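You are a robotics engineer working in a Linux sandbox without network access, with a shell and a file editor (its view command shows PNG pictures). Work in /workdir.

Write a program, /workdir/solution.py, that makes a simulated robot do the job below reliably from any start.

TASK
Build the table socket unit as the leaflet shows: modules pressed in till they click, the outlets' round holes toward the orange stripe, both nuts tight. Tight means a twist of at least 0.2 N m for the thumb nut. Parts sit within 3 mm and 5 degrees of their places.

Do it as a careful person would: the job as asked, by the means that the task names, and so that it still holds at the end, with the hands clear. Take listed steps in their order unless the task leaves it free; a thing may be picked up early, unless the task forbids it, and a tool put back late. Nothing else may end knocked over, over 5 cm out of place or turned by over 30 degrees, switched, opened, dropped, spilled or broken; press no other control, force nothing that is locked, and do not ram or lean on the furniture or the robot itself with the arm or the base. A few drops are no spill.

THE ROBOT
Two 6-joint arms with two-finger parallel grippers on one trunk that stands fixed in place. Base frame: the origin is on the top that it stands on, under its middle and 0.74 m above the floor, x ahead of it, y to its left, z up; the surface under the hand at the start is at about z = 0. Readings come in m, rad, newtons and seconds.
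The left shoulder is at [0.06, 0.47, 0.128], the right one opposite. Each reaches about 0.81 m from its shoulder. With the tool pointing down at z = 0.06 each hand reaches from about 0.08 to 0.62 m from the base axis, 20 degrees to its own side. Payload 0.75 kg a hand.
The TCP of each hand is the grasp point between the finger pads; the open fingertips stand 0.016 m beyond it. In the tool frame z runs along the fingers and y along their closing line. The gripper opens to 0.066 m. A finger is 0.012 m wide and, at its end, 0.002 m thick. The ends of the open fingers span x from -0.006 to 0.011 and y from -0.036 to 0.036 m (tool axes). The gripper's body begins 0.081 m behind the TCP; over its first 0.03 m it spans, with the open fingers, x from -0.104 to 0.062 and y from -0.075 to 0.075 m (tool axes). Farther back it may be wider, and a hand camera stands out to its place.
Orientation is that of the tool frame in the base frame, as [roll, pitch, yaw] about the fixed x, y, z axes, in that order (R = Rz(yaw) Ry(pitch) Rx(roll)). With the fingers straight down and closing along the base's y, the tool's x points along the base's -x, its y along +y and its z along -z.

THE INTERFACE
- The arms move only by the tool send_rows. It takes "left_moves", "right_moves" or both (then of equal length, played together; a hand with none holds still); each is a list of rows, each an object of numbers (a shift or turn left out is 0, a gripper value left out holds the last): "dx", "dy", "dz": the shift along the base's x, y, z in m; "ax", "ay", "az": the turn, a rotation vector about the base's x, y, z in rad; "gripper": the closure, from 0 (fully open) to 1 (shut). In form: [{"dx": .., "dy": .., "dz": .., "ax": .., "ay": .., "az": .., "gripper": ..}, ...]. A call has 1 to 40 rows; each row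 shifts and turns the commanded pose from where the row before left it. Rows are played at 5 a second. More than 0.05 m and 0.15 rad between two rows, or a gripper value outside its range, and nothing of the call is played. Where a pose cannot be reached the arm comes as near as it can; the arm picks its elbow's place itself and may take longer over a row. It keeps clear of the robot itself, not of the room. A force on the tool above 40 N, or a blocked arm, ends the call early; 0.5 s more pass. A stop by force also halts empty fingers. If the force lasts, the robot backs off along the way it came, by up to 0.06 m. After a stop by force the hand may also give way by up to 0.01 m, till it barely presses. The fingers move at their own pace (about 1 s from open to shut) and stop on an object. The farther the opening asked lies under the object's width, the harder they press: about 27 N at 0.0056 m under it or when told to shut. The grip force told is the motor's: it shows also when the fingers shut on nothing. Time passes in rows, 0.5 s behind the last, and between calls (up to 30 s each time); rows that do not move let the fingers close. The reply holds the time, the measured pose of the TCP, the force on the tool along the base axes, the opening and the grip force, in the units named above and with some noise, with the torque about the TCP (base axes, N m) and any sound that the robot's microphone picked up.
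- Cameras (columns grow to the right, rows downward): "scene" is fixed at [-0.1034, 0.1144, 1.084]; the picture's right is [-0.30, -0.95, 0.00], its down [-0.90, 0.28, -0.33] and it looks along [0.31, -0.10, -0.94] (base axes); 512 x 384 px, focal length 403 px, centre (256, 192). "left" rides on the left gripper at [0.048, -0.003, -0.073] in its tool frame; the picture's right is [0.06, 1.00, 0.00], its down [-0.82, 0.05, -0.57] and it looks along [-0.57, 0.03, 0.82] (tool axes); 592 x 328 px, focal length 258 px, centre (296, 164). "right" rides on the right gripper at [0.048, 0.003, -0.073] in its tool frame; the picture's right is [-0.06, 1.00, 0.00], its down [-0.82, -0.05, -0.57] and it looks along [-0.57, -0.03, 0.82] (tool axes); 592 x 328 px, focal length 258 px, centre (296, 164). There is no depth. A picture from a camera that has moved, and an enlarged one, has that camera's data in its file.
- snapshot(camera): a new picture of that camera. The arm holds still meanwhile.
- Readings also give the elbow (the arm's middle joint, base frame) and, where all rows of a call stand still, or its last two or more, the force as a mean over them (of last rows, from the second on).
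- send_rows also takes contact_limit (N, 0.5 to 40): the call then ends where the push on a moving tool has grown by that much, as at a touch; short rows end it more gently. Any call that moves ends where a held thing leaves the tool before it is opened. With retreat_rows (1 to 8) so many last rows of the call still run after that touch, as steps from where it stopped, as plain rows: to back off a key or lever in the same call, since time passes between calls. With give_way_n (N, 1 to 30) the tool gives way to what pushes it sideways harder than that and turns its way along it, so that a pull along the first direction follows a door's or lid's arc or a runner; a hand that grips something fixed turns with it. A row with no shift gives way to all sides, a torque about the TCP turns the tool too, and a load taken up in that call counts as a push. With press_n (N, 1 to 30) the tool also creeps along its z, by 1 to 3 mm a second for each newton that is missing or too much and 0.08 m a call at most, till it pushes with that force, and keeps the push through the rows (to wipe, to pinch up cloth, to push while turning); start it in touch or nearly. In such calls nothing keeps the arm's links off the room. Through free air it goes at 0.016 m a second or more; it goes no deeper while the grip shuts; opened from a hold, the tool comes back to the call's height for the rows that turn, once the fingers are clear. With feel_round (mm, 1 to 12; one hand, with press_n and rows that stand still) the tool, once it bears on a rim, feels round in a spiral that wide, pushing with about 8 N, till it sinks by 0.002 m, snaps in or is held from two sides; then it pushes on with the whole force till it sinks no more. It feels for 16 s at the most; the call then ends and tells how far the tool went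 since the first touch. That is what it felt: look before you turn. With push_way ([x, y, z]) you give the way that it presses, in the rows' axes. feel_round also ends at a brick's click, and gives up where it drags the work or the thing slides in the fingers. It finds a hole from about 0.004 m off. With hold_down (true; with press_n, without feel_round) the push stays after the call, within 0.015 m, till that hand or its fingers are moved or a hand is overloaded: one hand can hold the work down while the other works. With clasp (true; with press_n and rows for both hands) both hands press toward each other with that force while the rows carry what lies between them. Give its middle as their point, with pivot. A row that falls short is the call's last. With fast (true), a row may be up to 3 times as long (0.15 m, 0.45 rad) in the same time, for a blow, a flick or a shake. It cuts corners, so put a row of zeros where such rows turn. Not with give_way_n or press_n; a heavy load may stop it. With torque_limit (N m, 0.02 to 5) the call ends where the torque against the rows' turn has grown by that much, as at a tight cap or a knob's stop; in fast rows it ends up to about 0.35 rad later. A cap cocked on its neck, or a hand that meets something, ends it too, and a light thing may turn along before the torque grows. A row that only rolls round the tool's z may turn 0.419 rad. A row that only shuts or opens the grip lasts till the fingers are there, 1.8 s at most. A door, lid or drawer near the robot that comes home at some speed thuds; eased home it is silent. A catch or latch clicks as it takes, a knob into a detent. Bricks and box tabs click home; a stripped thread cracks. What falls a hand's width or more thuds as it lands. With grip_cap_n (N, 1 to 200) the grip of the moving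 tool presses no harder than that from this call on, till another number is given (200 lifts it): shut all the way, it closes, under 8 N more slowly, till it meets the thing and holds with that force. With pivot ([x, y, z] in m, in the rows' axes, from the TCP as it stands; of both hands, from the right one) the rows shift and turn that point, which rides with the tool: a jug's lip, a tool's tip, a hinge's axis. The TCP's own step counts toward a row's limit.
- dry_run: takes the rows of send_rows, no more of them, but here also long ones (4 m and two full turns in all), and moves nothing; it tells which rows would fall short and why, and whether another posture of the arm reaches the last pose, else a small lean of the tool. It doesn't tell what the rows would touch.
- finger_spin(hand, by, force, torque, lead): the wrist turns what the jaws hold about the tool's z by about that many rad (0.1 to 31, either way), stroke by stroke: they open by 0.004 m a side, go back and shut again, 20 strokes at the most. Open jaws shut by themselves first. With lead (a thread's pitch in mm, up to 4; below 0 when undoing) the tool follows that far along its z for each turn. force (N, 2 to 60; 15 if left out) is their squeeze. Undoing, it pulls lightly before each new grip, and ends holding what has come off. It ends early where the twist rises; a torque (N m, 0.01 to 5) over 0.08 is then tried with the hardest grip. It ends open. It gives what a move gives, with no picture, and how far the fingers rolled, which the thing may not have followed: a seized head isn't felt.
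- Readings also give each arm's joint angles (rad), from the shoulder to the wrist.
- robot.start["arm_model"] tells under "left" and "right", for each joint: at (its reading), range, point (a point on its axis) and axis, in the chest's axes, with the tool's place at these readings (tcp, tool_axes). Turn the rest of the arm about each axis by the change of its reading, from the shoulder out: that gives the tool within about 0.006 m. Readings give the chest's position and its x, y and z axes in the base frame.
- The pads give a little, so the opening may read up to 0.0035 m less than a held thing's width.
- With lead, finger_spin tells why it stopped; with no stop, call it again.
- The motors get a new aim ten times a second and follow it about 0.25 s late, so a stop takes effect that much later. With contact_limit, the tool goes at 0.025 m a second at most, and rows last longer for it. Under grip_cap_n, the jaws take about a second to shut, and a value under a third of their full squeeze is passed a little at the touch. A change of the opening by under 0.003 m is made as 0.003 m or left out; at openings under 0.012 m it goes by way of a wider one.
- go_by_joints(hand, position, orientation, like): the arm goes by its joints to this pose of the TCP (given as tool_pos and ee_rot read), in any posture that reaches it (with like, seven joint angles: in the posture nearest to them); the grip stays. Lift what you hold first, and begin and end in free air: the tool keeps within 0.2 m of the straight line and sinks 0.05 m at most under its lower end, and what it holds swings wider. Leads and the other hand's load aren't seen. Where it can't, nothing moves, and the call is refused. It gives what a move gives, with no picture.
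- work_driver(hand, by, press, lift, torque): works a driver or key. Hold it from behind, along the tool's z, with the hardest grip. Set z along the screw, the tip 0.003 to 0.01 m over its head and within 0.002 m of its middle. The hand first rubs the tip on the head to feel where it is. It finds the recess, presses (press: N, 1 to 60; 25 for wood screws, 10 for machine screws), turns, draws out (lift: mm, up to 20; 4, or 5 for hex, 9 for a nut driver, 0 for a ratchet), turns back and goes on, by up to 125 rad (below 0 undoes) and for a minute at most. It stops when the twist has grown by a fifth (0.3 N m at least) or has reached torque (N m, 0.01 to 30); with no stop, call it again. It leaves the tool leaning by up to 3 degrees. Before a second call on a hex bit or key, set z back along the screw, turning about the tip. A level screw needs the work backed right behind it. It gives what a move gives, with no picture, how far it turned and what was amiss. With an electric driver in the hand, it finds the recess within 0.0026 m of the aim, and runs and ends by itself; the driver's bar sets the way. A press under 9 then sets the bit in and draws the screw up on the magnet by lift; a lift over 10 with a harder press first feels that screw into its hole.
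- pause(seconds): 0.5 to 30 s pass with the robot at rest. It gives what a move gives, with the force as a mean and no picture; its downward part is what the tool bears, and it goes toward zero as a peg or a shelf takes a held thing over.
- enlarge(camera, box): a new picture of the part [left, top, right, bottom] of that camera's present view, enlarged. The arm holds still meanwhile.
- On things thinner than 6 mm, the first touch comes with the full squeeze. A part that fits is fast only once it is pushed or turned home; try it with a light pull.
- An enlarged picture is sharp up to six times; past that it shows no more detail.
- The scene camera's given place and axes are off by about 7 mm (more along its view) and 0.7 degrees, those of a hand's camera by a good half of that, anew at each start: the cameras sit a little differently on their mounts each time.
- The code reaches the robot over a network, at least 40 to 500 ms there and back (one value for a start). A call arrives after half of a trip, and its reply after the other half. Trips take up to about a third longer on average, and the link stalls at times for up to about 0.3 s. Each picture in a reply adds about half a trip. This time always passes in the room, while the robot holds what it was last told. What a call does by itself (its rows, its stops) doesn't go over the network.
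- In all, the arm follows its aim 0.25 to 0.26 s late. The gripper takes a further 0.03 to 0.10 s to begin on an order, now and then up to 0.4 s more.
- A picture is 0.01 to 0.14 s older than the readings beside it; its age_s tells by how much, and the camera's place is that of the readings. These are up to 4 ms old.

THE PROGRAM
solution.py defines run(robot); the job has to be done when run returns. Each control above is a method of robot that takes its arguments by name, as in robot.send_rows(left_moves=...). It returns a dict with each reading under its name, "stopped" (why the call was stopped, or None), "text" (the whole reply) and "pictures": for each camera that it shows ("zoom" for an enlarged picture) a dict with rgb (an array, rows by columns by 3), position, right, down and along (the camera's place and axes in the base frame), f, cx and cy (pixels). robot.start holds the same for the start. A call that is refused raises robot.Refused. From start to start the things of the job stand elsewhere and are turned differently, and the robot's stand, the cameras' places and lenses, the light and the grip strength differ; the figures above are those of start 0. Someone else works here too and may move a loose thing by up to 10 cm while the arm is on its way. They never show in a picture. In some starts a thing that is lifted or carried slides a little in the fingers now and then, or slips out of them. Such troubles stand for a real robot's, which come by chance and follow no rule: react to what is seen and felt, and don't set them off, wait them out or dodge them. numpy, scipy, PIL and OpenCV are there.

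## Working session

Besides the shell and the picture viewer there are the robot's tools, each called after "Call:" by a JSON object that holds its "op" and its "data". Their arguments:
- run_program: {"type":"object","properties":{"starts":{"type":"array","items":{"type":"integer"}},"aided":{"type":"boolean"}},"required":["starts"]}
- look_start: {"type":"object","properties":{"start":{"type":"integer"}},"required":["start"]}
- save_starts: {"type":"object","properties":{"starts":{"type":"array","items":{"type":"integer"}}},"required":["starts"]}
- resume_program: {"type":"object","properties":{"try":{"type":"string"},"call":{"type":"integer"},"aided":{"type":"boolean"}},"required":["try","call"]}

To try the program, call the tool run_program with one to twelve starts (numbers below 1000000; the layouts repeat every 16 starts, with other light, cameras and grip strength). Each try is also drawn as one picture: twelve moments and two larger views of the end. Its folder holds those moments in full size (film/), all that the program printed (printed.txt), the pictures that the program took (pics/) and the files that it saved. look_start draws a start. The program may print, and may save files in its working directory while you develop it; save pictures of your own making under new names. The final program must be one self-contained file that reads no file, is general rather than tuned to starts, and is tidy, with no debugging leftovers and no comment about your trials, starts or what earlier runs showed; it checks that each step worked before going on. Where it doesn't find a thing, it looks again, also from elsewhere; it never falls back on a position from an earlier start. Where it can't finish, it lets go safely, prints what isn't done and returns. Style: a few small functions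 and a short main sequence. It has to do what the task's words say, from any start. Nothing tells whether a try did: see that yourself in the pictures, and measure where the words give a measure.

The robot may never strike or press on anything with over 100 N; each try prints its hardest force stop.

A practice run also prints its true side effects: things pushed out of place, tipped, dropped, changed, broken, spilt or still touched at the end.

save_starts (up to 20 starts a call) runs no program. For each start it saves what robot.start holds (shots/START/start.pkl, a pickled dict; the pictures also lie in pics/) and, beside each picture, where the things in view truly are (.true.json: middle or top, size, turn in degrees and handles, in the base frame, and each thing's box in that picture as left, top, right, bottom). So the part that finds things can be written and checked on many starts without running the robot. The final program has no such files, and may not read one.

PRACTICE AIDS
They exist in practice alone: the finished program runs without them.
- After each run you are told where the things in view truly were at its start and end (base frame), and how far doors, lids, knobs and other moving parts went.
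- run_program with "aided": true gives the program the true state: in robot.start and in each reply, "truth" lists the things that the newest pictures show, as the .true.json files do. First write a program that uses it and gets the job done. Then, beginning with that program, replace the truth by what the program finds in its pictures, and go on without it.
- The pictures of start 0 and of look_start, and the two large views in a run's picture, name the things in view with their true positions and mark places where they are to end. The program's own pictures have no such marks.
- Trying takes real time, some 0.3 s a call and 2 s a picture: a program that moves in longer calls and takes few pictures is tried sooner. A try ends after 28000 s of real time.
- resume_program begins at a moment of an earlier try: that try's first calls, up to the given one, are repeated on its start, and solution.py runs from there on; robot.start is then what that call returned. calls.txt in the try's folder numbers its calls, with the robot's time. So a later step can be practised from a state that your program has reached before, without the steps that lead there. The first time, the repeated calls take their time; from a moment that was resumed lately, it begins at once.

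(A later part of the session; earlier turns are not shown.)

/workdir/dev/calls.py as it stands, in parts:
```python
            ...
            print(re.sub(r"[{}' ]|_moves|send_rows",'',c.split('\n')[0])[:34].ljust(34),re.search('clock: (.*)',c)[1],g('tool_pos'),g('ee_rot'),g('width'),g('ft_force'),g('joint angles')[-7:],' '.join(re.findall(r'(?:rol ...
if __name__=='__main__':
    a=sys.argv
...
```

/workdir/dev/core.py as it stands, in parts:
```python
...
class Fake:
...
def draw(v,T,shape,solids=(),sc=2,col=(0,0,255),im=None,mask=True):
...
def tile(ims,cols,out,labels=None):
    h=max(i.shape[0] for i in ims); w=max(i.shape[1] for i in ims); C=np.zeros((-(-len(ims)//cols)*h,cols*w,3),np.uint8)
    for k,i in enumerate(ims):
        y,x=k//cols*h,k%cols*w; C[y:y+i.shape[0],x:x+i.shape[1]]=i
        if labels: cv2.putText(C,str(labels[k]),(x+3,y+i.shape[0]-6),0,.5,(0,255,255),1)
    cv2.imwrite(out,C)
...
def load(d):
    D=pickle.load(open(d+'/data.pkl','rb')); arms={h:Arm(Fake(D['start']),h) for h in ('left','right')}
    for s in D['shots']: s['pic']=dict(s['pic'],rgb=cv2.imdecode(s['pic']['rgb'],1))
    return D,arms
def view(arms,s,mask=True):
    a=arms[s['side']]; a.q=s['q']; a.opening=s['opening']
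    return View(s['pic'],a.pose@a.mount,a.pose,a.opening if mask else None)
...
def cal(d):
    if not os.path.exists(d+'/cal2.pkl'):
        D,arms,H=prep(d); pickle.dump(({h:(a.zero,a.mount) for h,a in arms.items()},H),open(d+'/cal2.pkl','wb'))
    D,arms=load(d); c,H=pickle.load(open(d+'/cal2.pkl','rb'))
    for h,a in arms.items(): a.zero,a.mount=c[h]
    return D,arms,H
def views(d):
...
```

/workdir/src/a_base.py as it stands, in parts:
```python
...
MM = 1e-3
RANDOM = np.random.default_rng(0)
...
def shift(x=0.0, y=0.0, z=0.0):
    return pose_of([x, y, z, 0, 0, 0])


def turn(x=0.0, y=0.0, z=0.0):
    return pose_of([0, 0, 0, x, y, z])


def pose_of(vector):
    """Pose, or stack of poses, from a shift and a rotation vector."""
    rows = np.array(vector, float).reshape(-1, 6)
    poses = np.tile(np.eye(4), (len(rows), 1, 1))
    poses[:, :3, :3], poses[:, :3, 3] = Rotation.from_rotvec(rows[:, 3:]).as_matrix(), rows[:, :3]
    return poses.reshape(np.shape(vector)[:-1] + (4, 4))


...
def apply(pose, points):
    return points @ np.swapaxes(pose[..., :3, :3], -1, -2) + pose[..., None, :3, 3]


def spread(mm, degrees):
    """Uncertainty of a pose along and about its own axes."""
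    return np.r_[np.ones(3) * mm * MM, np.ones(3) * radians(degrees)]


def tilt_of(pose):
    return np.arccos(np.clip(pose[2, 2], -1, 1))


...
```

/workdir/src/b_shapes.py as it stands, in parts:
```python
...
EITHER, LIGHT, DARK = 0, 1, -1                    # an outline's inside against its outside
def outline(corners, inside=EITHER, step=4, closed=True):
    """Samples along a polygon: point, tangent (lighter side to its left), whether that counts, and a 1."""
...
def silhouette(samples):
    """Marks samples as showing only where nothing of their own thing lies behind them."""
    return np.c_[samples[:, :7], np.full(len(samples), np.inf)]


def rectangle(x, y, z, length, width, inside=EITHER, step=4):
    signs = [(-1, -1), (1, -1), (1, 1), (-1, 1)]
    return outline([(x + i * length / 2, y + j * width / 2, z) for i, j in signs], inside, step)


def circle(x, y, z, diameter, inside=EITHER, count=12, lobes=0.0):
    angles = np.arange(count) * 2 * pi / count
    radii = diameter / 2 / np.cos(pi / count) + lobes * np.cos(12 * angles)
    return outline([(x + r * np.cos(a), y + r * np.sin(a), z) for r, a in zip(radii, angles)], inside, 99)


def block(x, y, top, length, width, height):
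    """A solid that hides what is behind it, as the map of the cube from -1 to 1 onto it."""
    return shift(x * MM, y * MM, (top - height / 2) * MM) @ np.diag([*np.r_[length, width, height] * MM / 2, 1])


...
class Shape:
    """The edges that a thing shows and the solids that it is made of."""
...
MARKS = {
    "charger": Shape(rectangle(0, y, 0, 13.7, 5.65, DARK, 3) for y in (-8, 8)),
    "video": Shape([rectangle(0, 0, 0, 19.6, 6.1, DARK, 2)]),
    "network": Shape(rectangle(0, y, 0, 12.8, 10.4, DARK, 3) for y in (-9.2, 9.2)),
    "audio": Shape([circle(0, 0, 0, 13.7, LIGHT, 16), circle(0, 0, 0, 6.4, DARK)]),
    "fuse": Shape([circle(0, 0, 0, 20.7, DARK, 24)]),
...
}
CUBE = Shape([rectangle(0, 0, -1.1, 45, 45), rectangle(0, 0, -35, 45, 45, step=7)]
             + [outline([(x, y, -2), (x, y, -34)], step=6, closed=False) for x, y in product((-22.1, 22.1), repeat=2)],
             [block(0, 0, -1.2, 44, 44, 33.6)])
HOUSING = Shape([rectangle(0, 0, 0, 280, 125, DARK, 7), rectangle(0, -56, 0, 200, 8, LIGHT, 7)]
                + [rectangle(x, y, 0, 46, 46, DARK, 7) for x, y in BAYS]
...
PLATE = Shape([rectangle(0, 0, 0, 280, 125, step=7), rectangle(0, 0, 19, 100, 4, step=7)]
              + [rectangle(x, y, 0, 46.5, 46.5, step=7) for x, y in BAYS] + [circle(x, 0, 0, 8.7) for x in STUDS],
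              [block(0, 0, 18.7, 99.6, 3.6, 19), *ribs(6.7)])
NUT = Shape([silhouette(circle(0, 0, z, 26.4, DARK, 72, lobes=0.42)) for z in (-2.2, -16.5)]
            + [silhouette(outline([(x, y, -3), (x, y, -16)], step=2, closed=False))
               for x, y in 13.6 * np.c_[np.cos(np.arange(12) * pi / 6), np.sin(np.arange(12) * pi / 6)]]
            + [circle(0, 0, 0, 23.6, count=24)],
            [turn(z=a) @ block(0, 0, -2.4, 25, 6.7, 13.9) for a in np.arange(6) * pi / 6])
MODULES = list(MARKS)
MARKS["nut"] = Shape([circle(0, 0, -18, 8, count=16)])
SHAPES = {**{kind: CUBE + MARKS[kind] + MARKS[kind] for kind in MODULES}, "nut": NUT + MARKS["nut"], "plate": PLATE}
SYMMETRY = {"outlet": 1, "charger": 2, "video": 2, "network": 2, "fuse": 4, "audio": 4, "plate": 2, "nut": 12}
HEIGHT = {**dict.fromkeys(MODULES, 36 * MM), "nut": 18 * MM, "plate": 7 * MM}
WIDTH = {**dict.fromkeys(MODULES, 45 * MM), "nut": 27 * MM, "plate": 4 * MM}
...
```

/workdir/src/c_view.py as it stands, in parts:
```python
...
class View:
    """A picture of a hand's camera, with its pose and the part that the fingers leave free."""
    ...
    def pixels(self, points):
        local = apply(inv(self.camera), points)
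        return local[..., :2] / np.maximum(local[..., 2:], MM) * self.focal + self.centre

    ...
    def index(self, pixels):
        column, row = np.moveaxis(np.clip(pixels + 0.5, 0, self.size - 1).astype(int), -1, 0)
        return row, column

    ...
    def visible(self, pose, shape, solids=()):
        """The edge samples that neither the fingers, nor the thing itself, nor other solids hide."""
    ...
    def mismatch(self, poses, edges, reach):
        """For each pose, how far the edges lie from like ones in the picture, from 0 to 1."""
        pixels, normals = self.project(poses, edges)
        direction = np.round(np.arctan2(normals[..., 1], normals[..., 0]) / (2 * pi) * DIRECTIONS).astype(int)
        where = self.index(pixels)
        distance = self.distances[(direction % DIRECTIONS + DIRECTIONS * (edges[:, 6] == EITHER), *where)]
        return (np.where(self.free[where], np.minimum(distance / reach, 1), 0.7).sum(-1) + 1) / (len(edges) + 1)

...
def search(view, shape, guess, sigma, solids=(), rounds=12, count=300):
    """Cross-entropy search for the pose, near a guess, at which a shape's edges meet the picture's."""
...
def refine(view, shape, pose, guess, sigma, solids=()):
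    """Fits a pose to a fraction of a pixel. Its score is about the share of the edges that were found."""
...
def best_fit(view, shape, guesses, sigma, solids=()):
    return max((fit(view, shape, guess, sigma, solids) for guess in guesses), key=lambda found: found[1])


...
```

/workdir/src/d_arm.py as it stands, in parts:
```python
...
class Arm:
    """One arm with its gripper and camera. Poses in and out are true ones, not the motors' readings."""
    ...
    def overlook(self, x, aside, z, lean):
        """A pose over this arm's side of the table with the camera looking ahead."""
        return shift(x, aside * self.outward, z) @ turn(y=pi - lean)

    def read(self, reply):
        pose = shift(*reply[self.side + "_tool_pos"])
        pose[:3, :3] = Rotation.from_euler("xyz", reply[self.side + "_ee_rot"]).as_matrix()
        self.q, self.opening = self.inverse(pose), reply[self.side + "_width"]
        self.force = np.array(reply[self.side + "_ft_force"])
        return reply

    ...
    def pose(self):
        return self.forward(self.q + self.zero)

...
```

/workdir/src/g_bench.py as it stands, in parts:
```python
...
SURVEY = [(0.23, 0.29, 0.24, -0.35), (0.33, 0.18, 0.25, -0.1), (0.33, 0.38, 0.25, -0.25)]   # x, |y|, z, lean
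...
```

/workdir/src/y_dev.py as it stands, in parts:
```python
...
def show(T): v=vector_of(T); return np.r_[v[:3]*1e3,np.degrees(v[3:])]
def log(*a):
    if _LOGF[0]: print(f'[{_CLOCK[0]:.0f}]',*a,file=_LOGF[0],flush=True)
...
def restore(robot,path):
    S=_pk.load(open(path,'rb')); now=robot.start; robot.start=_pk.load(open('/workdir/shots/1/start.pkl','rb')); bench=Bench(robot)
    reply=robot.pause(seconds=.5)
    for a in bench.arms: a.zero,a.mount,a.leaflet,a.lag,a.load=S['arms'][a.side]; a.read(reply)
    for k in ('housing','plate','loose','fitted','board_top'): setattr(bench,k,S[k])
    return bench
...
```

View /tmp/a.png

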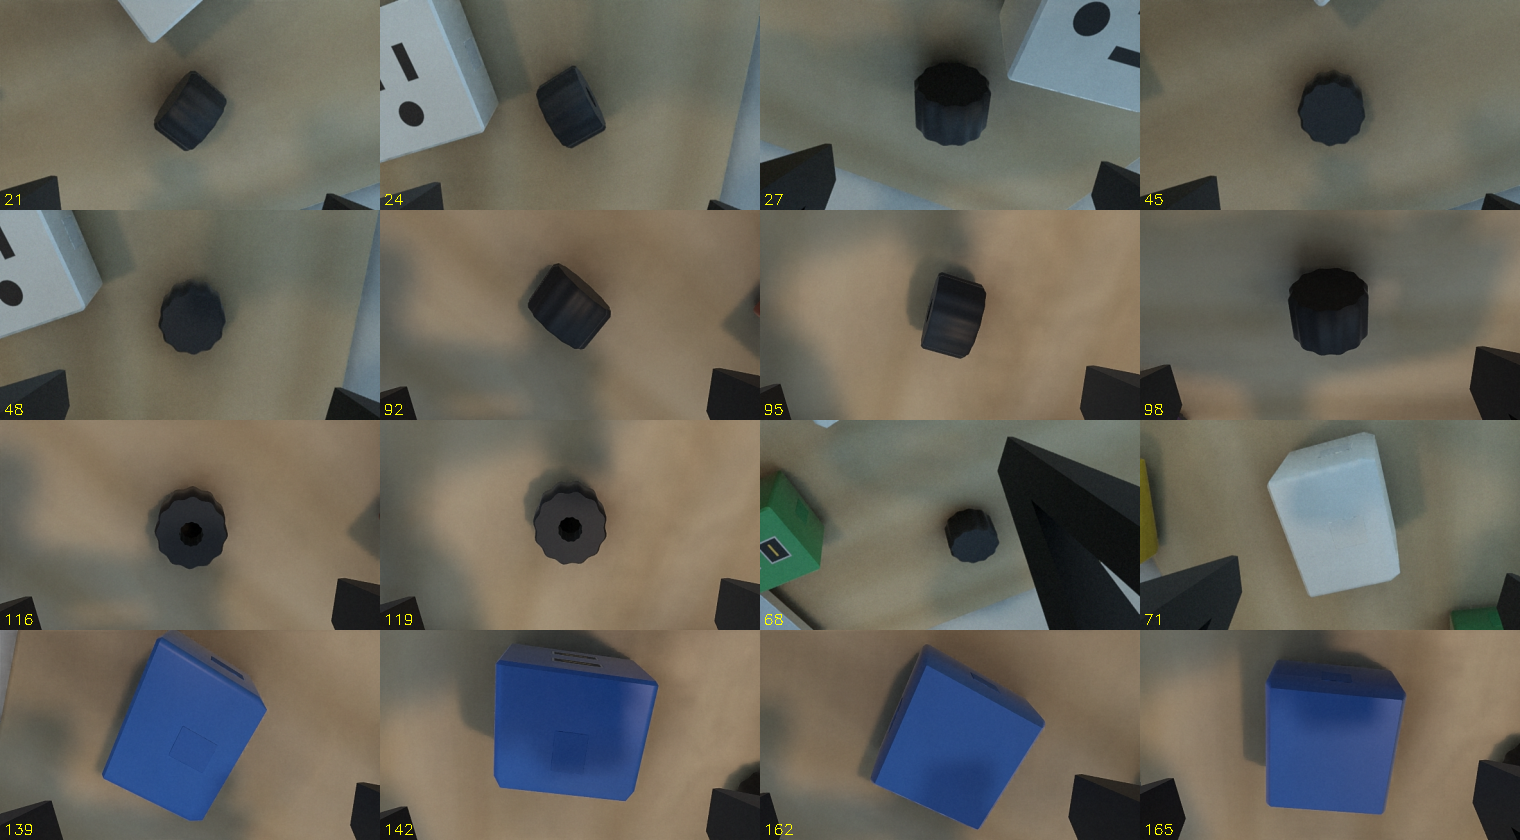

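```bash
cd /workdir && cat > dev/stats.py <<'E'
import re,sys,glob,collections,numpy as np
S=collections.defaultdict(list)
for d in sys.argv[1:]:
    kind=None
    for l in open(d+'/log.txt'):
        m=re.search(r'===== (\w+) (\d)',l)
        if m: kind=m[1] if m[1] in('nut','plate') else 'mod'; att=int(m[2])
        m=re.search(r'\] +(pregrasp|held|H|seat) \[(.*?)\] ([\d.]+)',l)
        if m and kind and att==0: S[kind,m[1]].append((float(m[3]),np.linalg.norm(np.array(m[2].split(),float)[:3])))
for k,v in sorted(S.items()):
    v=np.array(v); print(k,len(v),'score',np.percentile(v[:,0],[0,5,25,50]).round(2),'move',np.percentile(v[:,1],[50,90,100]).round(1))
E
python dev/stats.py runs/023_start{4,5,6,8}; python - <<'E'
exec(open('/workdir/dev/core.py').read())
V=views('/workdir/runs/024_start5')
ims=[]
for n,g in ((142,[405.79,-298.64,34.31,-0.98,-124.09,127.02]),(139,[405.79,-298.64,34.31,-0.98,-124.09,127.02]),(162,[408.06,-260.71,8.09,-178.55,-0.41,-3.54]),(165,[406.63,-259.96,6.56,0.04,-179.57,-0.2])):
    T=pose_of(np.r_[np.array(g[:3])*MM,radians(g[3:])]); v=V[n]
    T,s=best_fit(v,CUBE,[T]*3,spread(3,4)); print(n,show(T),s)
    ims.append(draw(v,T,CUBE,sc=2,mask=False)[:,260:920])
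tile(ims,2,'/tmp/a.png')
E
```

```text
('mod', 'H') 176 score [0.46 0.53 0.64 0.71] move [0.4 1.3 4.3]
('mod', 'held') 148 score [0.42 0.83 0.85 0.89] move [ 0.2  1.3 25.1]
('mod', 'pregrasp') 34 score [0.62 0.83 0.89 0.92] move [ 0.8  2.3 18.5]
('mod', 'seat') 62 score [0.74 0.88 0.9  0.92] move [ 3.5  8.  10.5]
('nut', 'H') 48 score [0.34 0.35 0.37 0.42] move [2.5 5.3 9.4]
('nut', 'held') 56 score [0.65 0.67 0.73 0.75] move [0.2 1.8 2.9]
('nut', 'pregrasp') 17 score [0.72 0.72 0.75 0.77] move [1.2 1.8 2.1]
('nut', 'seat') 9 score [0.68 0.69 0.74 0.76] move [1.5 4.3 4.7]
('plate', 'H') 15 score [0.6  0.6  0.62 0.64] move [0.4 0.9 1.2]
('plate', 'held') 15 score [0.59 0.6  0.64 0.68] move [0.4 0.9 2.1]
('plate', 'pregrasp') 3 score [0.86 0.86 0.87 0.88] move [1.2 1.4 1.5]
('plate', 'seat') 3 score [0.7  0.71 0.76 0.82] move [0.6 1.1 1.2]
142 [ 405.87 -298.68   34.58   -0.68 -123.93  126.64] 0.7033639143730887
139 [ 407.41 -299.33   33.17    6.65  124.04 -129.41] 0.648854961832061
162 [ 408.09 -260.54    8.36 -178.83   -0.04   -2.77] 0.7186544342507645
165 [ 407.02 -259.93    7.54   -0.27 -179.92   -0.37] 0.7692307692307693
```

View /tmp/a.png

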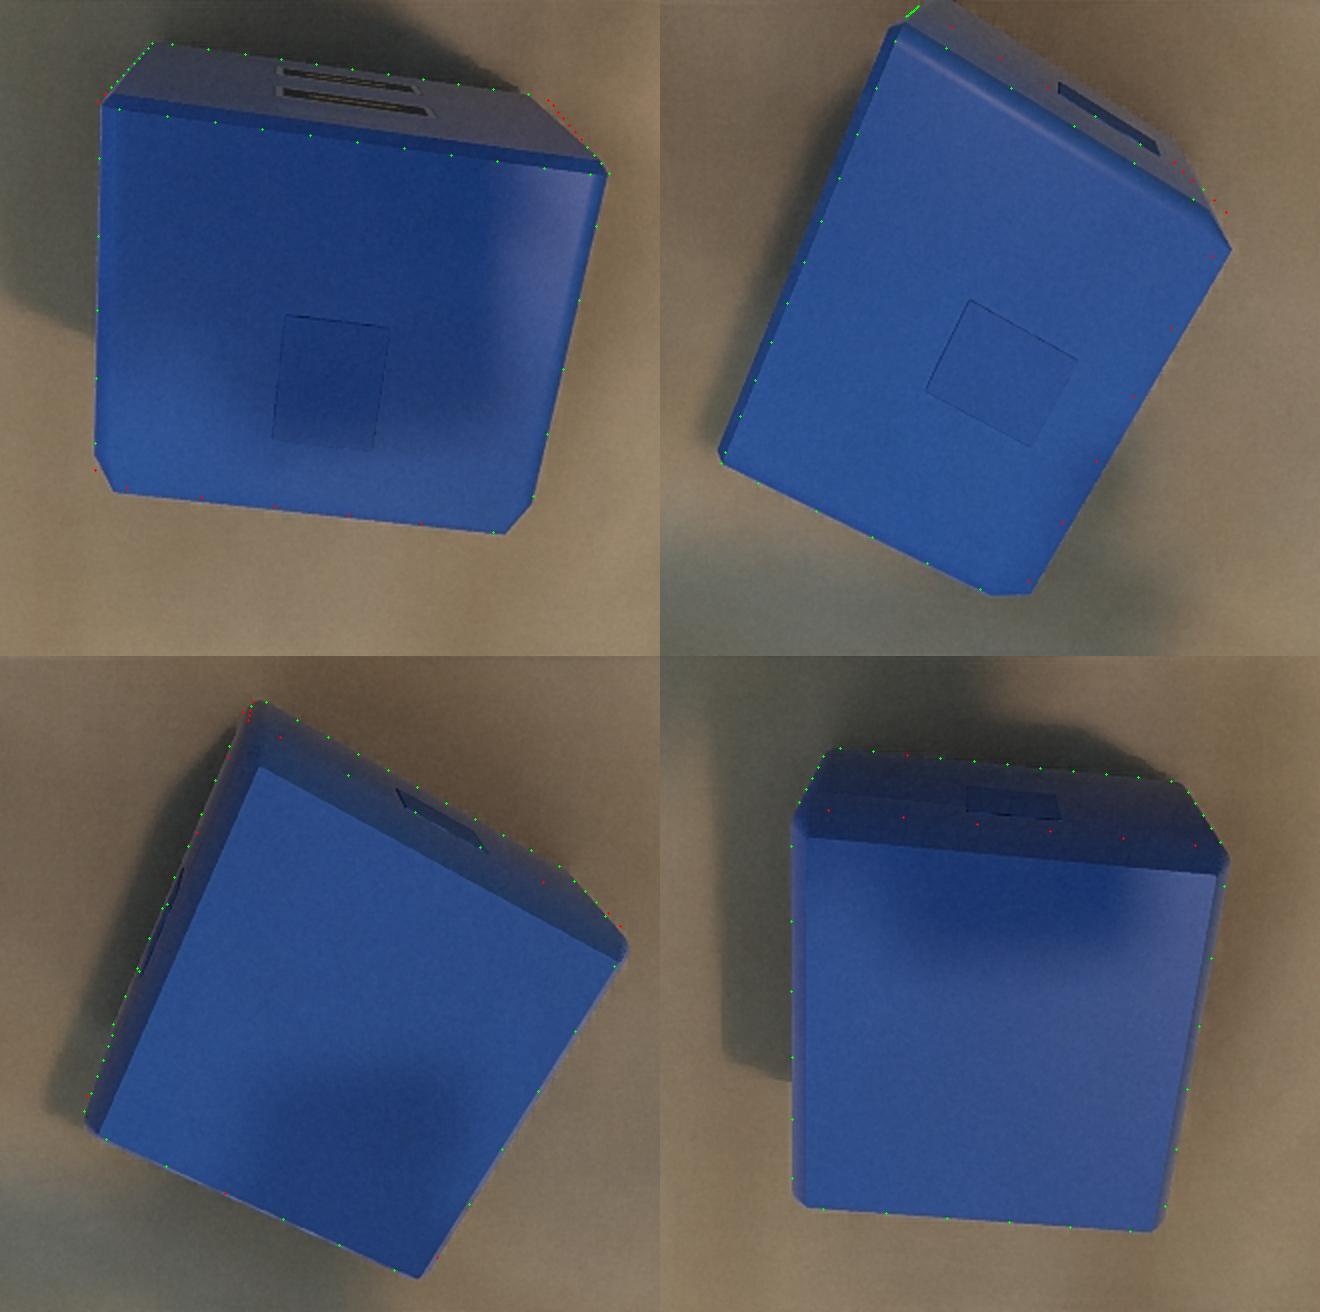

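```bash
cd /workdir && cat dev/t21.py; ls -d runs/011_*; python - <<'E'
exec(open('/workdir/dev/core.py').read())
D,arms,H=cal(sorted(glob.glob('runs/011_*'))[0]); print(D.keys(),len(D['shots']),D['shots'][-1].keys()); print([ (s['side'][0],s.get('tag')) for s in D['shots']])
ims=[cv2.resize(cv2.imread(sorted(glob.glob(f'shots/{k}/pics/*left.png'))[0]),(296,164)) for k in range(16)]
tile(ims,4,'/tmp/a.png',list(range(16)))
E
```

```text
exec(open('/workdir/dev/core.py').read())
import time
for d in sorted(glob.glob('runs/011_*')):
    D,arms,H=cal(d); out=[]
    for s in D['shots']:
        kind=s['tag'].replace(' module','').replace('thumb ','')
        if kind!='nut': continue
        v=view(arms,s); P=spots(v,kind); tip=(v.tool@shift(z=.075))[:3,3]; t=min((t for t in s['truth'] if t['name']==s['tag']),key=lambda t:norm(tip-t['centre']))
        if not P: out.append(kind+' none'); continue
        p=min(P,key=lambda p:norm(p[:2]-t['centre'][:2])); T,sc=fit_part(v,kind,p)
        c=(T@shift(z=-.009 if kind=='nut' else -.018))[:3,3]
        out.append(f"{kind[:3]} s{sc:.2f} t{np.degrees(tilt_of(T)):.0f}/{t['tilt']} z{(c[2]-t['centre'][2])*1e3:+.0f}")
    print(d[-2:],' | '.join(out))
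runs/011_start32
runs/011_start33
runs/011_start35
runs/011_start36
runs/011_start38
runs/011_start39
runs/011_start41
runs/011_start45
dict_keys(['start', 'shots', 'truth']) 30 dict_keys(['tag', 'side', 'q', 'opening', 'pic', 'truth'])
[('l', 'survey'), ('r', 'survey'), ('l', 'survey'), ('l', 'survey'), ('l', 'survey'), ('l', 'calib'), ('l', 'calib'), ('l', 'calib'), ('l', 'calib'), ('l', 'calib'), ('l', 'face plate'), ('l', 'outlet module'), ('l', 'outlet module'), ('l', 'video module'), ('l', 'network module'), ('l', 'thumb nut'), ('r', 'survey'), ('r', 'survey'), ('r', 'survey'), ('r', 'calib'), ('r', 'calib'), ('r', 'calib'), ('r', 'calib'), ('r', 'calib'), ('r', 'face plate'), ('r', 'fuse module'), ('r', 'outlet module'), ('r', 'charger module'), ('r', 'audio module'), ('r', 'thumb nut')]
```

View /tmp/a.png

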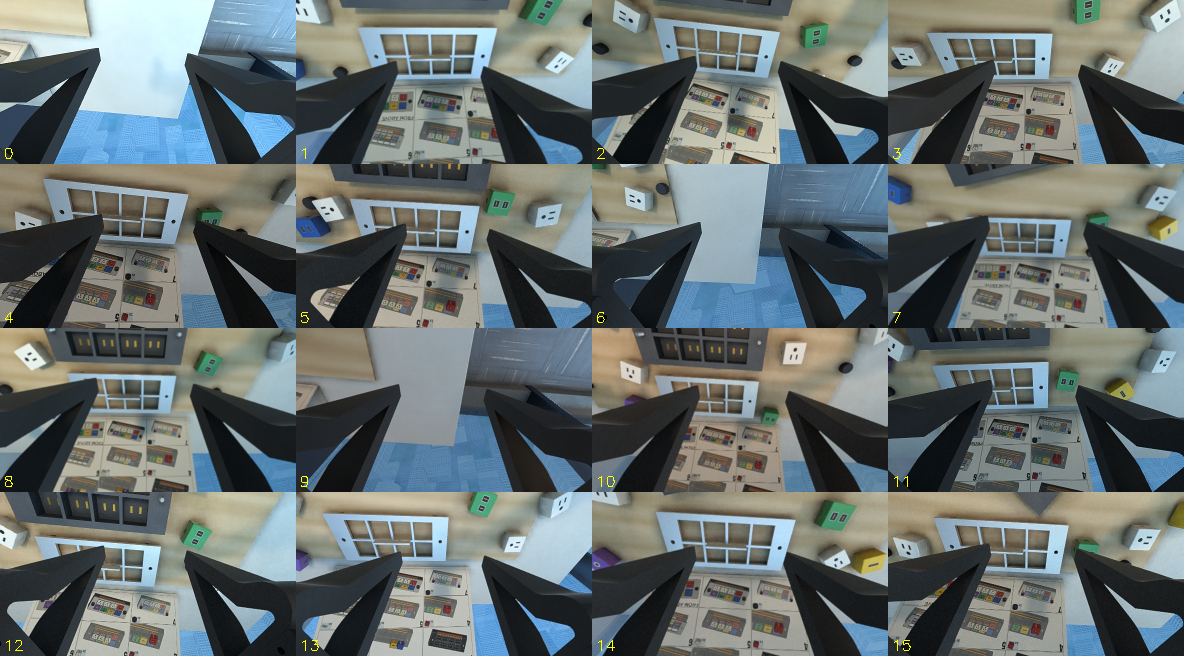

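```bash
cd /workdir && cat > dev/t30.py <<'E'
exec(open('/workdir/dev/core.py').read())
st=pickle.load(open('shots/1/start.pkl','rb')); arms=[Arm(Fake(st),h) for h in('left','right')]
X,Y=np.mgrid[.10:.525:.0125,0.0:.505:.0125]; P=np.c_[X.ravel(),Y.ravel()]
P=P[np.hypot(P[:,0]-.06,P[:,1]-.47)>.12]
ring=np.array([(.03*np.cos(a),.03*np.sin(a),z) for a in np.arange(8)*pi/4 for z in (.005,.045)])
def cover(place,f=258):
    out=[]
    for arm in arms:
        T=arm.overlook(*place); pic=dict(rgb=np.zeros((328,592,3),np.uint8),f=f,cx=296,cy=164)
        v=View(pic,T@arm.mount,T,.066)
        pts=np.c_[P*[1,arm.outward],np.zeros(len(P))][:,None]+ring
        ok=(v.free[v.index(v.pixels(pts))]>0).all(1)&(norm(pts[:,0]-v.camera[:3,3],axis=1)<.42)
        out.append(ok)
    return out[0]&out[1]
def strain(place):
    for a in arms: a.leaflet=(.5,-.05)
    return max(a.strain(a.overlook(*place)) for a in arms)
def plot(c):
    for x in np.unique(P[:,0])[::-2]:
        print('%.2f'%x,''.join(str(c[(P[:,0]==x)&(P[:,1]==y)].sum()) if ((P[:,0]==x)&(P[:,1]==y)).any() else ' ' for y in np.unique(P[:,1])).replace('0','.'))
if __name__=='__main__':
    c=sum(cover(p).astype(int) for p in SURVEY); print((c>0).mean())
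    C=[(x,y,z,l) for x in np.arange(.12,.5,.04) for y in np.arange(.05,.5,.04) for z in(.24,.28) for l in(-.5,-.35,-.2,0)]
    C=[tuple(np.round(p,2).tolist()) for p in C if strain(p)<.02]; M=np.array([cover(p,265) for p in C]); print(len(C))
    for N in (4,5,6):
        best=None
        for trial in range(12):
            S=list(RANDOM.integers(len(C),size=N))
            for it in range(4*N):
                k=it%N; rest=M[[s for j,s in enumerate(S) if j!=k]].sum(0)
                S[k]=(M@((rest==0)+.15*(rest==1))).argmax()
            c=M[S].sum(0); val=(c>0).mean()+.15*(c>1).mean()
            if best is None or val>best[0]: best=val,S,c
        print(N,(best[2]>0).mean(),(best[2]>1).mean(),[C[s] for s in best[1]])
        if N==5: plot(best[2])
E
python dev/t30.py
```

```text
0.5927601809954751
298
4 0.8484162895927602 0.22624434389140272 [(0.24, 0.09, 0.24, -0.35), (0.16, 0.09, 0.24, -0.35), (0.28, 0.25, 0.24, -0.35), (0.32, 0.41, 0.24, -0.2)]
5 0.8921568627450981 0.4079939668174962 [(0.28, 0.25, 0.24, -0.35), (0.24, 0.37, 0.24, -0.35), (0.16, 0.09, 0.24, -0.35), (0.32, 0.45, 0.24, -0.2), (0.24, 0.09, 0.24, -0.35)]
0.51 ............................1111111111111
0.49 .............11111111111111..111111111111
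0.46 ............11111111111111111221111111111
0.44 11111111111122221111122222222222222222211
0.41 11111111111112222211122222222112222222221
0.39 11111111111111222111112222221111222222221
0.36 12222222222222221111111222221111222222211
0.34 12222222222222223322211122211111222222111
0.31 11222222222222112222222223222222222221111
0.29 11122222222221111111111112122222222211111
0.26 12223322222221111111111111211111111..1111
0.24 11233333344332211111111111222222222111111
0.21 .1122222223333222222222333333222222222111
0.19 11112222223332222222222222222111111111111
0.16 ...1111111111...1111111111111....        
0.14 ...11111111111.......11111111..          
0.11 11111111111111111111111111111            
6 0.9592760180995475 0.4720965309200603 [(0.32, 0.05, 0.24, 0.0), (0.16, 0.05, 0.24, -0.35), (0.28, 0.25, 0.24, -0.35), (0.24, 0.37, 0.24, -0.35), (0.32, 0.41, 0.24, -0.2), (0.2, 0.17, 0.24, -0.35)]
```

```bash
cd /workdir && python - <<'E'
import re
p='src/b_shapes.py'; s=open(p).read()
old=s[s.index("CUBE = Shape("):s.index("HOUSING = Shape(")]
new='''CUBE = Shape([rectangle(0, 0, -1.1, 45, 45), silhouette(rectangle(0, 0, -33, 45, 45, step=7)),
              rectangle(0, 0, -36, 41.6, 41.6, step=7)]
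             + [outline([(x, y, -2), (x, y, -33)], step=6, closed=False) for x, y in product((-22.1, 22.1), repeat=2)],
             [block(0, 0, -1.2, 44, 44, 31.7), block(0, 0, -32, 41, 41, 3.8)])
'''
s=s.replace(old,new)
s=s.replace('''MARKS["nut"] = Shape([circle(0, 0, -18, 8, count=16)])
SHAPES = {**{kind: CUBE + MARKS[kind] + MARKS[kind] for kind in MODULES}, "nut": NUT + MARKS["nut"], "plate": PLATE}''','''SHAPES = {**{kind: CUBE + MARKS[kind] + MARKS[kind] for kind in MODULES}, "nut": NUT, "plate": PLATE}''')
open(p,'w').write(s)
E
cat > src/f_parts.py <<'E'


# ---------------------------------------------------------------- finding the small parts

HUES = {"fuse": (0, 14), "video": (50, 16), "network": (145, 35), "charger": (225, 25), "audio": (265, 28)}
TOP_HEIGHT = {**dict.fromkeys(MODULES, 0.045), "nut": 0.027}
FACES = pose_of(np.c_[np.zeros((24, 3)), Rotation.create_group("O").as_rotvec()])     # the ways to lay a cube down
TILTS = [turn()] + [turn(0.4 * np.cos(a), 0.4 * np.sin(a)) for a in np.arange(6) * pi / 3]
MAP_X, MAP_Y = np.mgrid[0.04:0.57:0.002, -0.56:0.56:0.002]


def disc(radius):
    return cv2.getStructuringElement(cv2.MORPH_ELLIPSE, (2 * radius + 1,) * 2)


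def coloured(rgb, kind):
    """Which pixels have the hue of a kind of module, or are as grey as an outlet or a nut."""
    hue, saturation, value = cv2.split(cv2.cvtColor(rgb, cv2.COLOR_RGB2HSV))
    if kind not in HUES:
        return saturation < (0.6 if kind == "nut" else 0.35)
    return (abs((hue - HUES[kind][0] + 180) % 360 - 180) < HUES[kind][1]) & (saturation > 0.4) & (value > 50)


def spots(view, kind):
    """Places in a view that look like a kind of part, the likeliest first."""
    points = np.dstack([MAP_X, MAP_Y, np.full_like(MAP_X, TOP_HEIGHT[kind] - 0.006)])
    pixels = np.float32(view.pixels(points))
    free = view.free[view.index(pixels)] > 0
    top_view = cv2.remap(view.smooth, pixels[..., 0], pixels[..., 1], cv2.INTER_LINEAR)
    right, light, value = free & coloured(top_view, kind), top_view.min(2) * free, top_view.max(2) * free
    if kind == "nut":
        likeness = cv2.blur(np.float32(right & (value < 0.5 * cv2.morphologyEx(value, cv2.MORPH_CLOSE, disc(13)))), (11, 11))
    elif kind == "outlet":
        holes = free & (light < 0.65 * cv2.morphologyEx(light, cv2.MORPH_CLOSE, disc(4)))
        stands_out = light > 1.1 * cv2.morphologyEx(np.where(free, light, 255), cv2.MORPH_OPEN, disc(18))
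        white = cv2.blur(np.float32(right & (light > 0.7 * np.percentile(light[free], 80))), (17, 17))
        likeness = white * cv2.blur(np.float32(6 * holes + 0.5 * stands_out), (15, 15)).clip(0, 1)
    else:
        likeness = cv2.blur(np.float32(right), (21, 21))
    likeness = cv2.GaussianBlur(likeness, (0, 0), 3)
    peaks = (likeness == cv2.dilate(likeness, disc(12))) & (likeness > 0.25)
    return [np.r_[point[:2], TOP_HEIGHT[kind]] for point in points[peaks][np.argsort(-likeness[peaks])]]


def about_middle(kind, turns):
    return shift(z=-HEIGHT[kind] / 2) @ turns @ shift(z=HEIGHT[kind] / 2)


def middle_of(kind, pose):
    return (pose @ shift(z=-HEIGHT[kind] / 2))[:3, 3]


def half_height(kind, pose):
    """From a part's middle down to its lowest point."""
    return (HEIGHT[kind] * abs(pose[2, 2]) + WIDTH[kind] * np.sin(tilt_of(pose))) / 2


def ring_colours(view, pose, diameter):
    """The colours, in one column, on a circle round a pose's origin."""
    where = view.index(view.pixels(apply(pose, circle(0, 0, 0, diameter / MM, count=24)[:, :3])))
    return view.smooth[where][(view.free[where] > 0) | (view.free[where].sum() == 0), None]


def colour_fits(view, kind, pose):
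    """Whether a part in this pose has its colour: an outlet is the lightest thing around, a nut the darkest."""
    top = shift(*middle_of(kind, pose)) @ shift(z=HEIGHT[kind] / 2)
    inside, outside = (ring_colours(view, top, share * WIDTH[kind]) for share in (0.65, 1.6))
    if kind == "nut":
        return np.median(inside.max(2)) < 0.7 * np.median(outside.max(2))
    white = inside.min(2) > 0.7 * np.percentile(outside.min(2), 90)
    return (coloured(inside, kind) & (white | (kind != "outlet"))).mean() > 0.7


def right_way(view, kind, pose, solids=()):
    """Of the poses with the same outline, the one that the marks, or the nut's hole, speak for; with its score."""
    def evidence(found):
        if kind == "nut":
            underside = found[0] @ shift(z=-HEIGHT[kind])
            hole, rim = (np.median(ring_colours(view, underside, mm * MM)) for mm in (4, 17))
            return 1 - (hole + 2) / (rim + 2) if (inv(underside) @ view.camera)[2, 3] < 0 else 0.25
        edges = view.visible(found[0], Shape([MARKS[kind].edges], CUBE.solids), solids)
        return 1 - view.mismatch(found[0], edges, 3) if len(edges) > 8 else 0.4 * found[1]

    variants = pose @ about_middle(kind, FACES[abs(FACES[:, 2, 2]) > 0.5])
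    return max((refine(view, SHAPES[kind], guess, guess, spread(4, 8), solids) for guess in variants), key=evidence)


def fit_part(view, kind, point, solids=(), fallen=False, rises=(0,)):
    """The pose and score of a module or nut near a point, or higher up. A fallen one may lie on any face."""
    shape, ray = SHAPES[kind], view.camera[:3, 3] - point
    grid = np.mgrid[-0.012:0.013:0.003, -0.012:0.013:0.003, 0:1].reshape(3, -1).T
    points = np.vstack([point + grid + ray * rise / ray[2] for rise in rises])
    shifts, guesses = pose_of(np.c_[points, np.zeros_like(points)]), []
    faces = about_middle(kind, FACES[(FACES[:, 2, 2] > 0.5) | fallen])
    for tilt, yaw, face in product(TILTS, np.arange(7) * pi / 14, faces):
        poses = shifts @ tilt @ turn(z=yaw) @ face
        edges = view.visible(poses[len(grid) // 2], shape)
        cost = view.mismatch(poses, edges[::2], 0.004 * view.focal / norm(ray))
        guesses.append((cost.min() + 0.05 * tilt_of(tilt), poses[cost.argmin()]))
    guesses = [pose for _, pose in sorted(guesses, key=lambda guess: guess[0])[:12 if fallen else 4]]
    return right_way(view, kind, best_fit(view, shape, guesses, spread(4, 7), solids)[0], solids)
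E
cat > dev/t31.py <<'E'
exec(open('/workdir/dev/core.py').read())
import time
V=views('/workdir/runs/024_start5')
cases=[('nut',(18,20,23,26),(.419,.293,.023),90),('nut',(42,44,47),(.418,.286,.018),0),('outlet',(65,67,70),(.289,.289,.032),90),('nut',(89,91,94,97),(.32,-.255,.023),90),('nut',(113,115,118),(.32,-.251,.018),180),('charger',(136,138,141,144),(.408,-.282,.032),90),('charger',(159,161,164),(.408,-.262,.027),180)]
for kind,ns,c,tilt in cases:
    out=[]
    for n in ns:
        v=V[n]; S=[p for p in spots(v,kind) if norm(p[:2]-c[:2])<.04]
        if not S: out.append(f'{n} nospot'); continue
        t=time.time(); T,s=fit_part(v,kind,S[0],(),True)
        out.append(f'{n} s{s:.2f} t{np.degrees(tilt_of(T)):.0f} d{np.round((middle_of(kind,T)-c)*1e3).astype(int)} sp{norm(S[0][:2]-c[:2])*1e3:.0f} {"ok" if colour_fits(v,kind,T) else "BADCOL"}')
    print(kind,tilt,' | '.join(out),round(time.time()-t,1))
E
python dev/t31.py
```

```text
nut 90 18 s0.73 t83 d[-2  0  0] sp1 ok | 20 s0.56 t83 d[-3  0  0] sp3 ok | 23 s0.78 t84 d[-2  1  3] sp3 ok | 26 s0.76 t82 d[-2  0 -1] sp3 ok 1.9
nut 0 42 s0.77 t6 d[-2  1  2] sp2 ok | 44 s0.75 t5 d[-2  0 -1] sp2 ok | 47 s0.73 t5 d[-2  0 -1] sp2 ok 2.0
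outlet 90 65 s0.40 t77 d[ 2 -1 -1] sp3 ok | 67 s0.73 t91 d[-2 -1 -3] sp7 ok | 70 s0.58 t93 d[-1  2  3] sp27 ok 1.4
nut 90 89 s0.62 t70 d[-7  2  1] sp7 ok | 91 s0.51 t83 d[-7  2  2] sp7 ok | 94 s0.74 t84 d[-6  2  4] sp9 ok | 97 s0.69 t83 d[-6  2  0] sp4 ok 2.1
nut 180 113 s0.83 t175 d[-2  0  4] sp2 ok | 115 s0.84 t178 d[-1  0  1] sp2 ok | 118 s0.80 t177 d[-2  0  2] sp1 ok 2.1
charger 90 136 s0.46 t82 d[1 4 2] sp3 ok | 138 s0.70 t92 d[1 1 1] sp3 ok | 141 s0.38 t68 d[-1  9  0] sp6 ok | 144 s0.79 t89 d[-1  0  1] sp8 ok 1.3
charger 180 159 s0.66 t179 d[-1  2  0] sp2 ok | 161 s0.84 t179 d[0 1 0] sp2 ok | 164 s0.73 t179 d[-1  2  0] sp0 ok 1.3
```

```bash
cd /workdir && python - <<'E'
p='src/f_parts.py'; s=open(p).read()
s=s.replace('''    shape, ray = SHAPES[kind], view.camera[:3, 3] - point
''','''    shape, ray = CUBE if fallen and kind != "nut" else SHAPES[kind], view.camera[:3, 3] - point
''')
s=s.replace('''    faces = about_middle(kind, FACES[(FACES[:, 2, 2] > 0.5) | fallen])
''','''    faces = about_middle(kind, [turn(), turn(x=pi / 2), turn(y=pi / 2)] if fallen else FACES[FACES[:, 2, 2] > 0.5])
''')
s=s.replace('''    return max((refine(view, SHAPES[kind], guess, guess, spread(4, 8), solids) for guess in variants), key=evidence)
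''','''    fits = [refine(view, SHAPES[kind], guess, guess, spread(4, 8), solids) for guess in variants]
    return max(fits, key=lambda found: evidence(found) + found[1] / 2)
''').replace("else 0.4 * found[1]","else 0.3")
open(p,'w').write(s)
E
python dev/t31.py;python dev/t31.py | cut -c1-10 >/dev/null; python - <<'E'
exec(open('/workdir/dev/core.py').read())
V=views('/workdir/runs/024_start5'); ims=[]
for kind,n,c in (('outlet',65,(.289,.289,.032)),('outlet',70,(.289,.289,.032)),('charger',136,(.408,-.282,.032)),('charger',141,(.408,-.282,.032)),('nut',20,(.419,.293,.023)),('nut',91,(.32,-.255,.023))):
    v=V[n]; S=[p for p in spots(v,kind) if norm(p[:2]-c[:2])<.04]; T,s=fit_part(v,kind,S[0],(),True)
    u=(v.pixels(np.array([c]))[0]*4).astype(int); im=cv2.copyMakeBorder(draw(v,T,SHAPES[kind],sc=4,mask=False),220,220,220,220,0)
    ims.append(im[u[1]:u[1]+440,u[0]:u[0]+440])
tile(ims,3,'/tmp/a.png')
E
```

```text
nut 90 18 s0.73 t83 d[-2  1  0] sp1 ok | 20 s0.56 t83 d[-3  0  0] sp3 ok | 23 s0.80 t84 d[-2  1  2] sp3 ok | 26 s0.76 t82 d[-2  0 -1] sp3 ok 1.1
nut 0 42 s0.81 t15 d[-2  0  4] sp2 ok | 44 s0.79 t3 d[-2  0 -1] sp2 ok | 47 s0.79 t4 d[-2  0 -1] sp2 ok 1.2
outlet 90 65 s0.48 t94 d[ 0  0 -2] sp3 ok | 67 s0.73 t91 d[-2 -1 -3] sp7 ok | 70 s0.58 t92 d[-1 -5 -7] sp27 ok 0.8
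nut 90 89 s0.68 t83 d[-7  3  2] sp7 ok | 91 s0.51 t83 d[-7  2  2] sp7 ok | 94 s0.75 t84 d[-6  2  4] sp9 ok | 97 s0.70 t83 d[-6  2  0] sp4 ok 1.2
nut 180 113 s0.71 t52 d[  0   2 -11] sp2 ok | 115 s0.83 t177 d[-2  0  2] sp2 ok | 118 s0.82 t176 d[-2  0  3] sp1 ok 1.2
charger 90 136 s0.50 t82 d[1 4 0] sp3 ok | 138 s0.45 t86 d[ 8 -1 -2] sp3 ok | 141 s0.48 t97 d[-1  4  1] sp6 ok | 144 s0.79 t89 d[-1  0  1] sp8 ok 0.8
charger 180 159 s0.65 t167 d[  3   7 -13] sp2 ok | 161 s0.54 t168 d[0 1 1] sp2 ok | 164 s0.35 t174 d[-1  3 -4] sp0 ok 0.9
```

View /tmp/a.png

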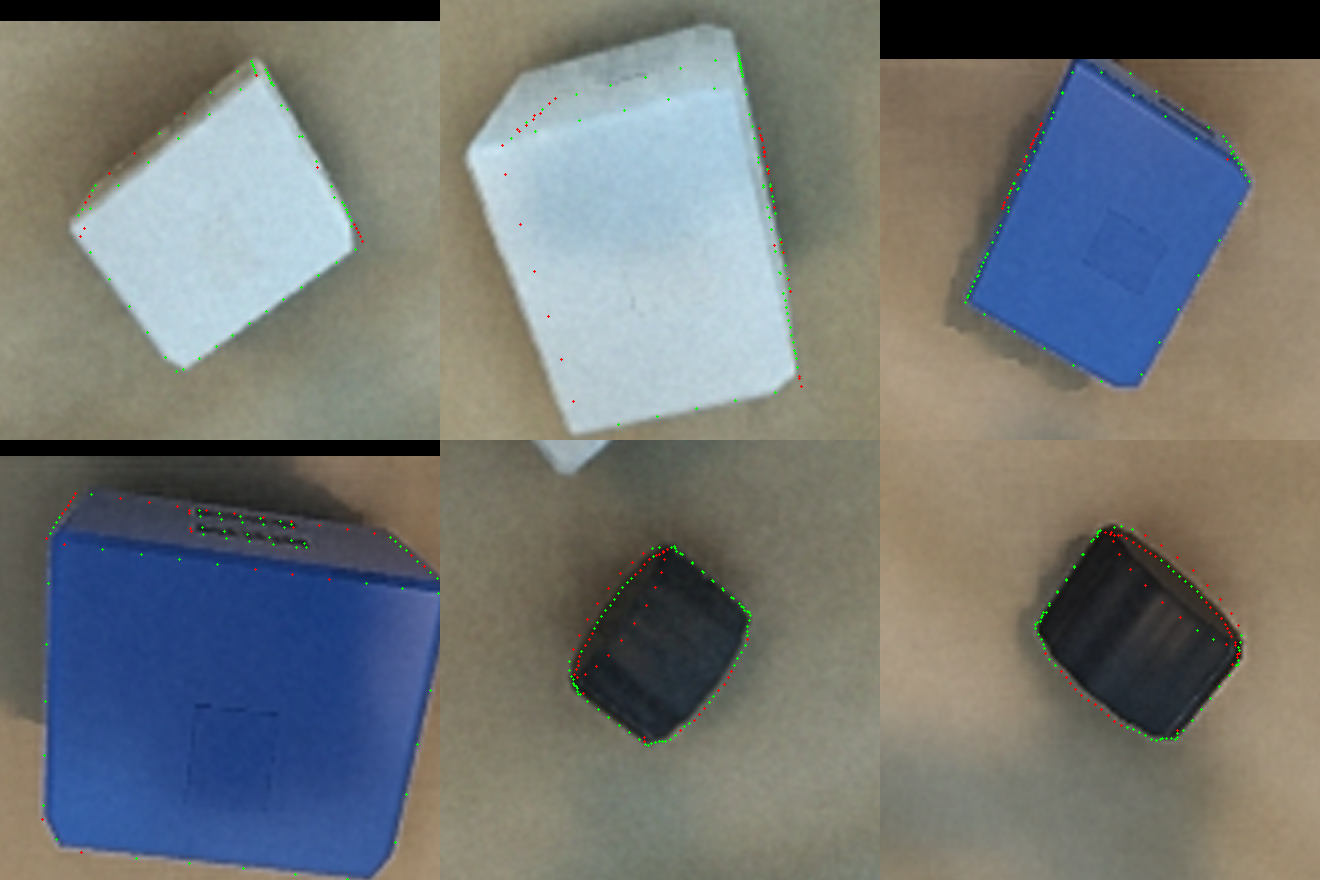

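```bash
cd /workdir && python - <<'E'
exec(open('/workdir/dev/core.py').read())
V=views('/workdir/runs/024_start5')
def nut(z1,z2,top=23.6,bot=None):
    return Shape([silhouette(circle(0,0,z,26.4,EITHER,72,lobes=.42)) for z in (z1,z2)]
      +[silhouette(outline([(x,y,-3),(x,y,-16)],step=1,closed=False)) for x,y in 13.6*np.c_[np.cos(np.arange(12)*pi/6),np.sin(np.arange(12)*pi/6)]]
      +[silhouette(circle(0,0,0,top,count=72))]+([silhouette(circle(0,0,-18,bot,count=72))] if bot else []),
      [turn(z=a)@block(0,0,-2.4,25,6.7,-z2-2.6) for a in np.arange(6)*pi/6]+[turn(z=a)@block(0,0,-.2,22.3,6,17.6) for a in np.arange(6)*pi/6])
ims=[]
for n,b,c in ((21,20,(.419,.293,.023)),(24,23,(.419,.293,.023)),(92,91,(.32,-.255,.023)),(95,94,(.32,-.255,.023)),(27,26,(.419,.293,.023)),(98,97,(.32,-.255,.023))):
    v=V[b]; S=[p for p in spots(v,'nut') if norm(p[:2]-c[:2])<.04]; T,s=fit_part(v,'nut',S[0],(),True); m=middle_of('nut',T)
    a=np.arctan2(T[1,2],T[0,2]); G=[shift(*m)@turn(z=a+k)@turn(y=pi/2)@turn(z=r)@shift(z=.009) for k in(0,pi) for r in (0,pi/12)]
    out=[]
    for z1,z2,top,bot in ((-2.2,-16.5,23.6,None),(-2.2,-18,23.6,None),(-2.2,-17,23.6,25),(-1.5,-17.5,24,None),(-2.2,-17.5,23,None)):
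        sh=nut(z1,z2,top,bot); T,s=best_fit(V[n],sh,G,spread(2,2)); out.append(f'{s:.2f} t{np.degrees(tilt_of(T)):.0f} z{middle_of("nut",T)[2]*1e3:.0f}')
        if z2==-18:
            u=(V[n].pixels(m[None])[0]*3).astype(int); im=cv2.copyMakeBorder(draw(V[n],T,sh,sc=3,mask=False),220,220,220,220,0); ims.append(im[u[1]:u[1]+440,u[0]:u[0]+440])
    print(n,out)
tile(ims,3,'/tmp/a.png')
E
```

```text
21 ['0.73 t89 z25', '0.70 t92 z21', '0.69 t91 z22', '0.68 t91 z22', '0.74 t91 z24']
24 ['0.70 t90 z25', '0.66 t88 z25', '0.68 t91 z22', '0.68 t89 z22', '0.70 t88 z25']
92 ['0.71 t88 z25', '0.67 t92 z23', '0.69 t88 z25', '0.66 t91 z25', '0.69 t91 z25']
95 ['0.68 t91 z26', '0.66 t89 z23', '0.64 t89 z23', '0.65 t89 z24', '0.68 t88 z26']
27 ['0.71 t88 z23', '0.65 t90 z22', '0.68 t94 z23', '0.66 t89 z22', '0.72 t91 z22']
98 ['0.66 t89 z23', '0.57 t95 z23', '0.62 t91 z23', '0.65 t89 z23', '0.64 t92 z23']
```

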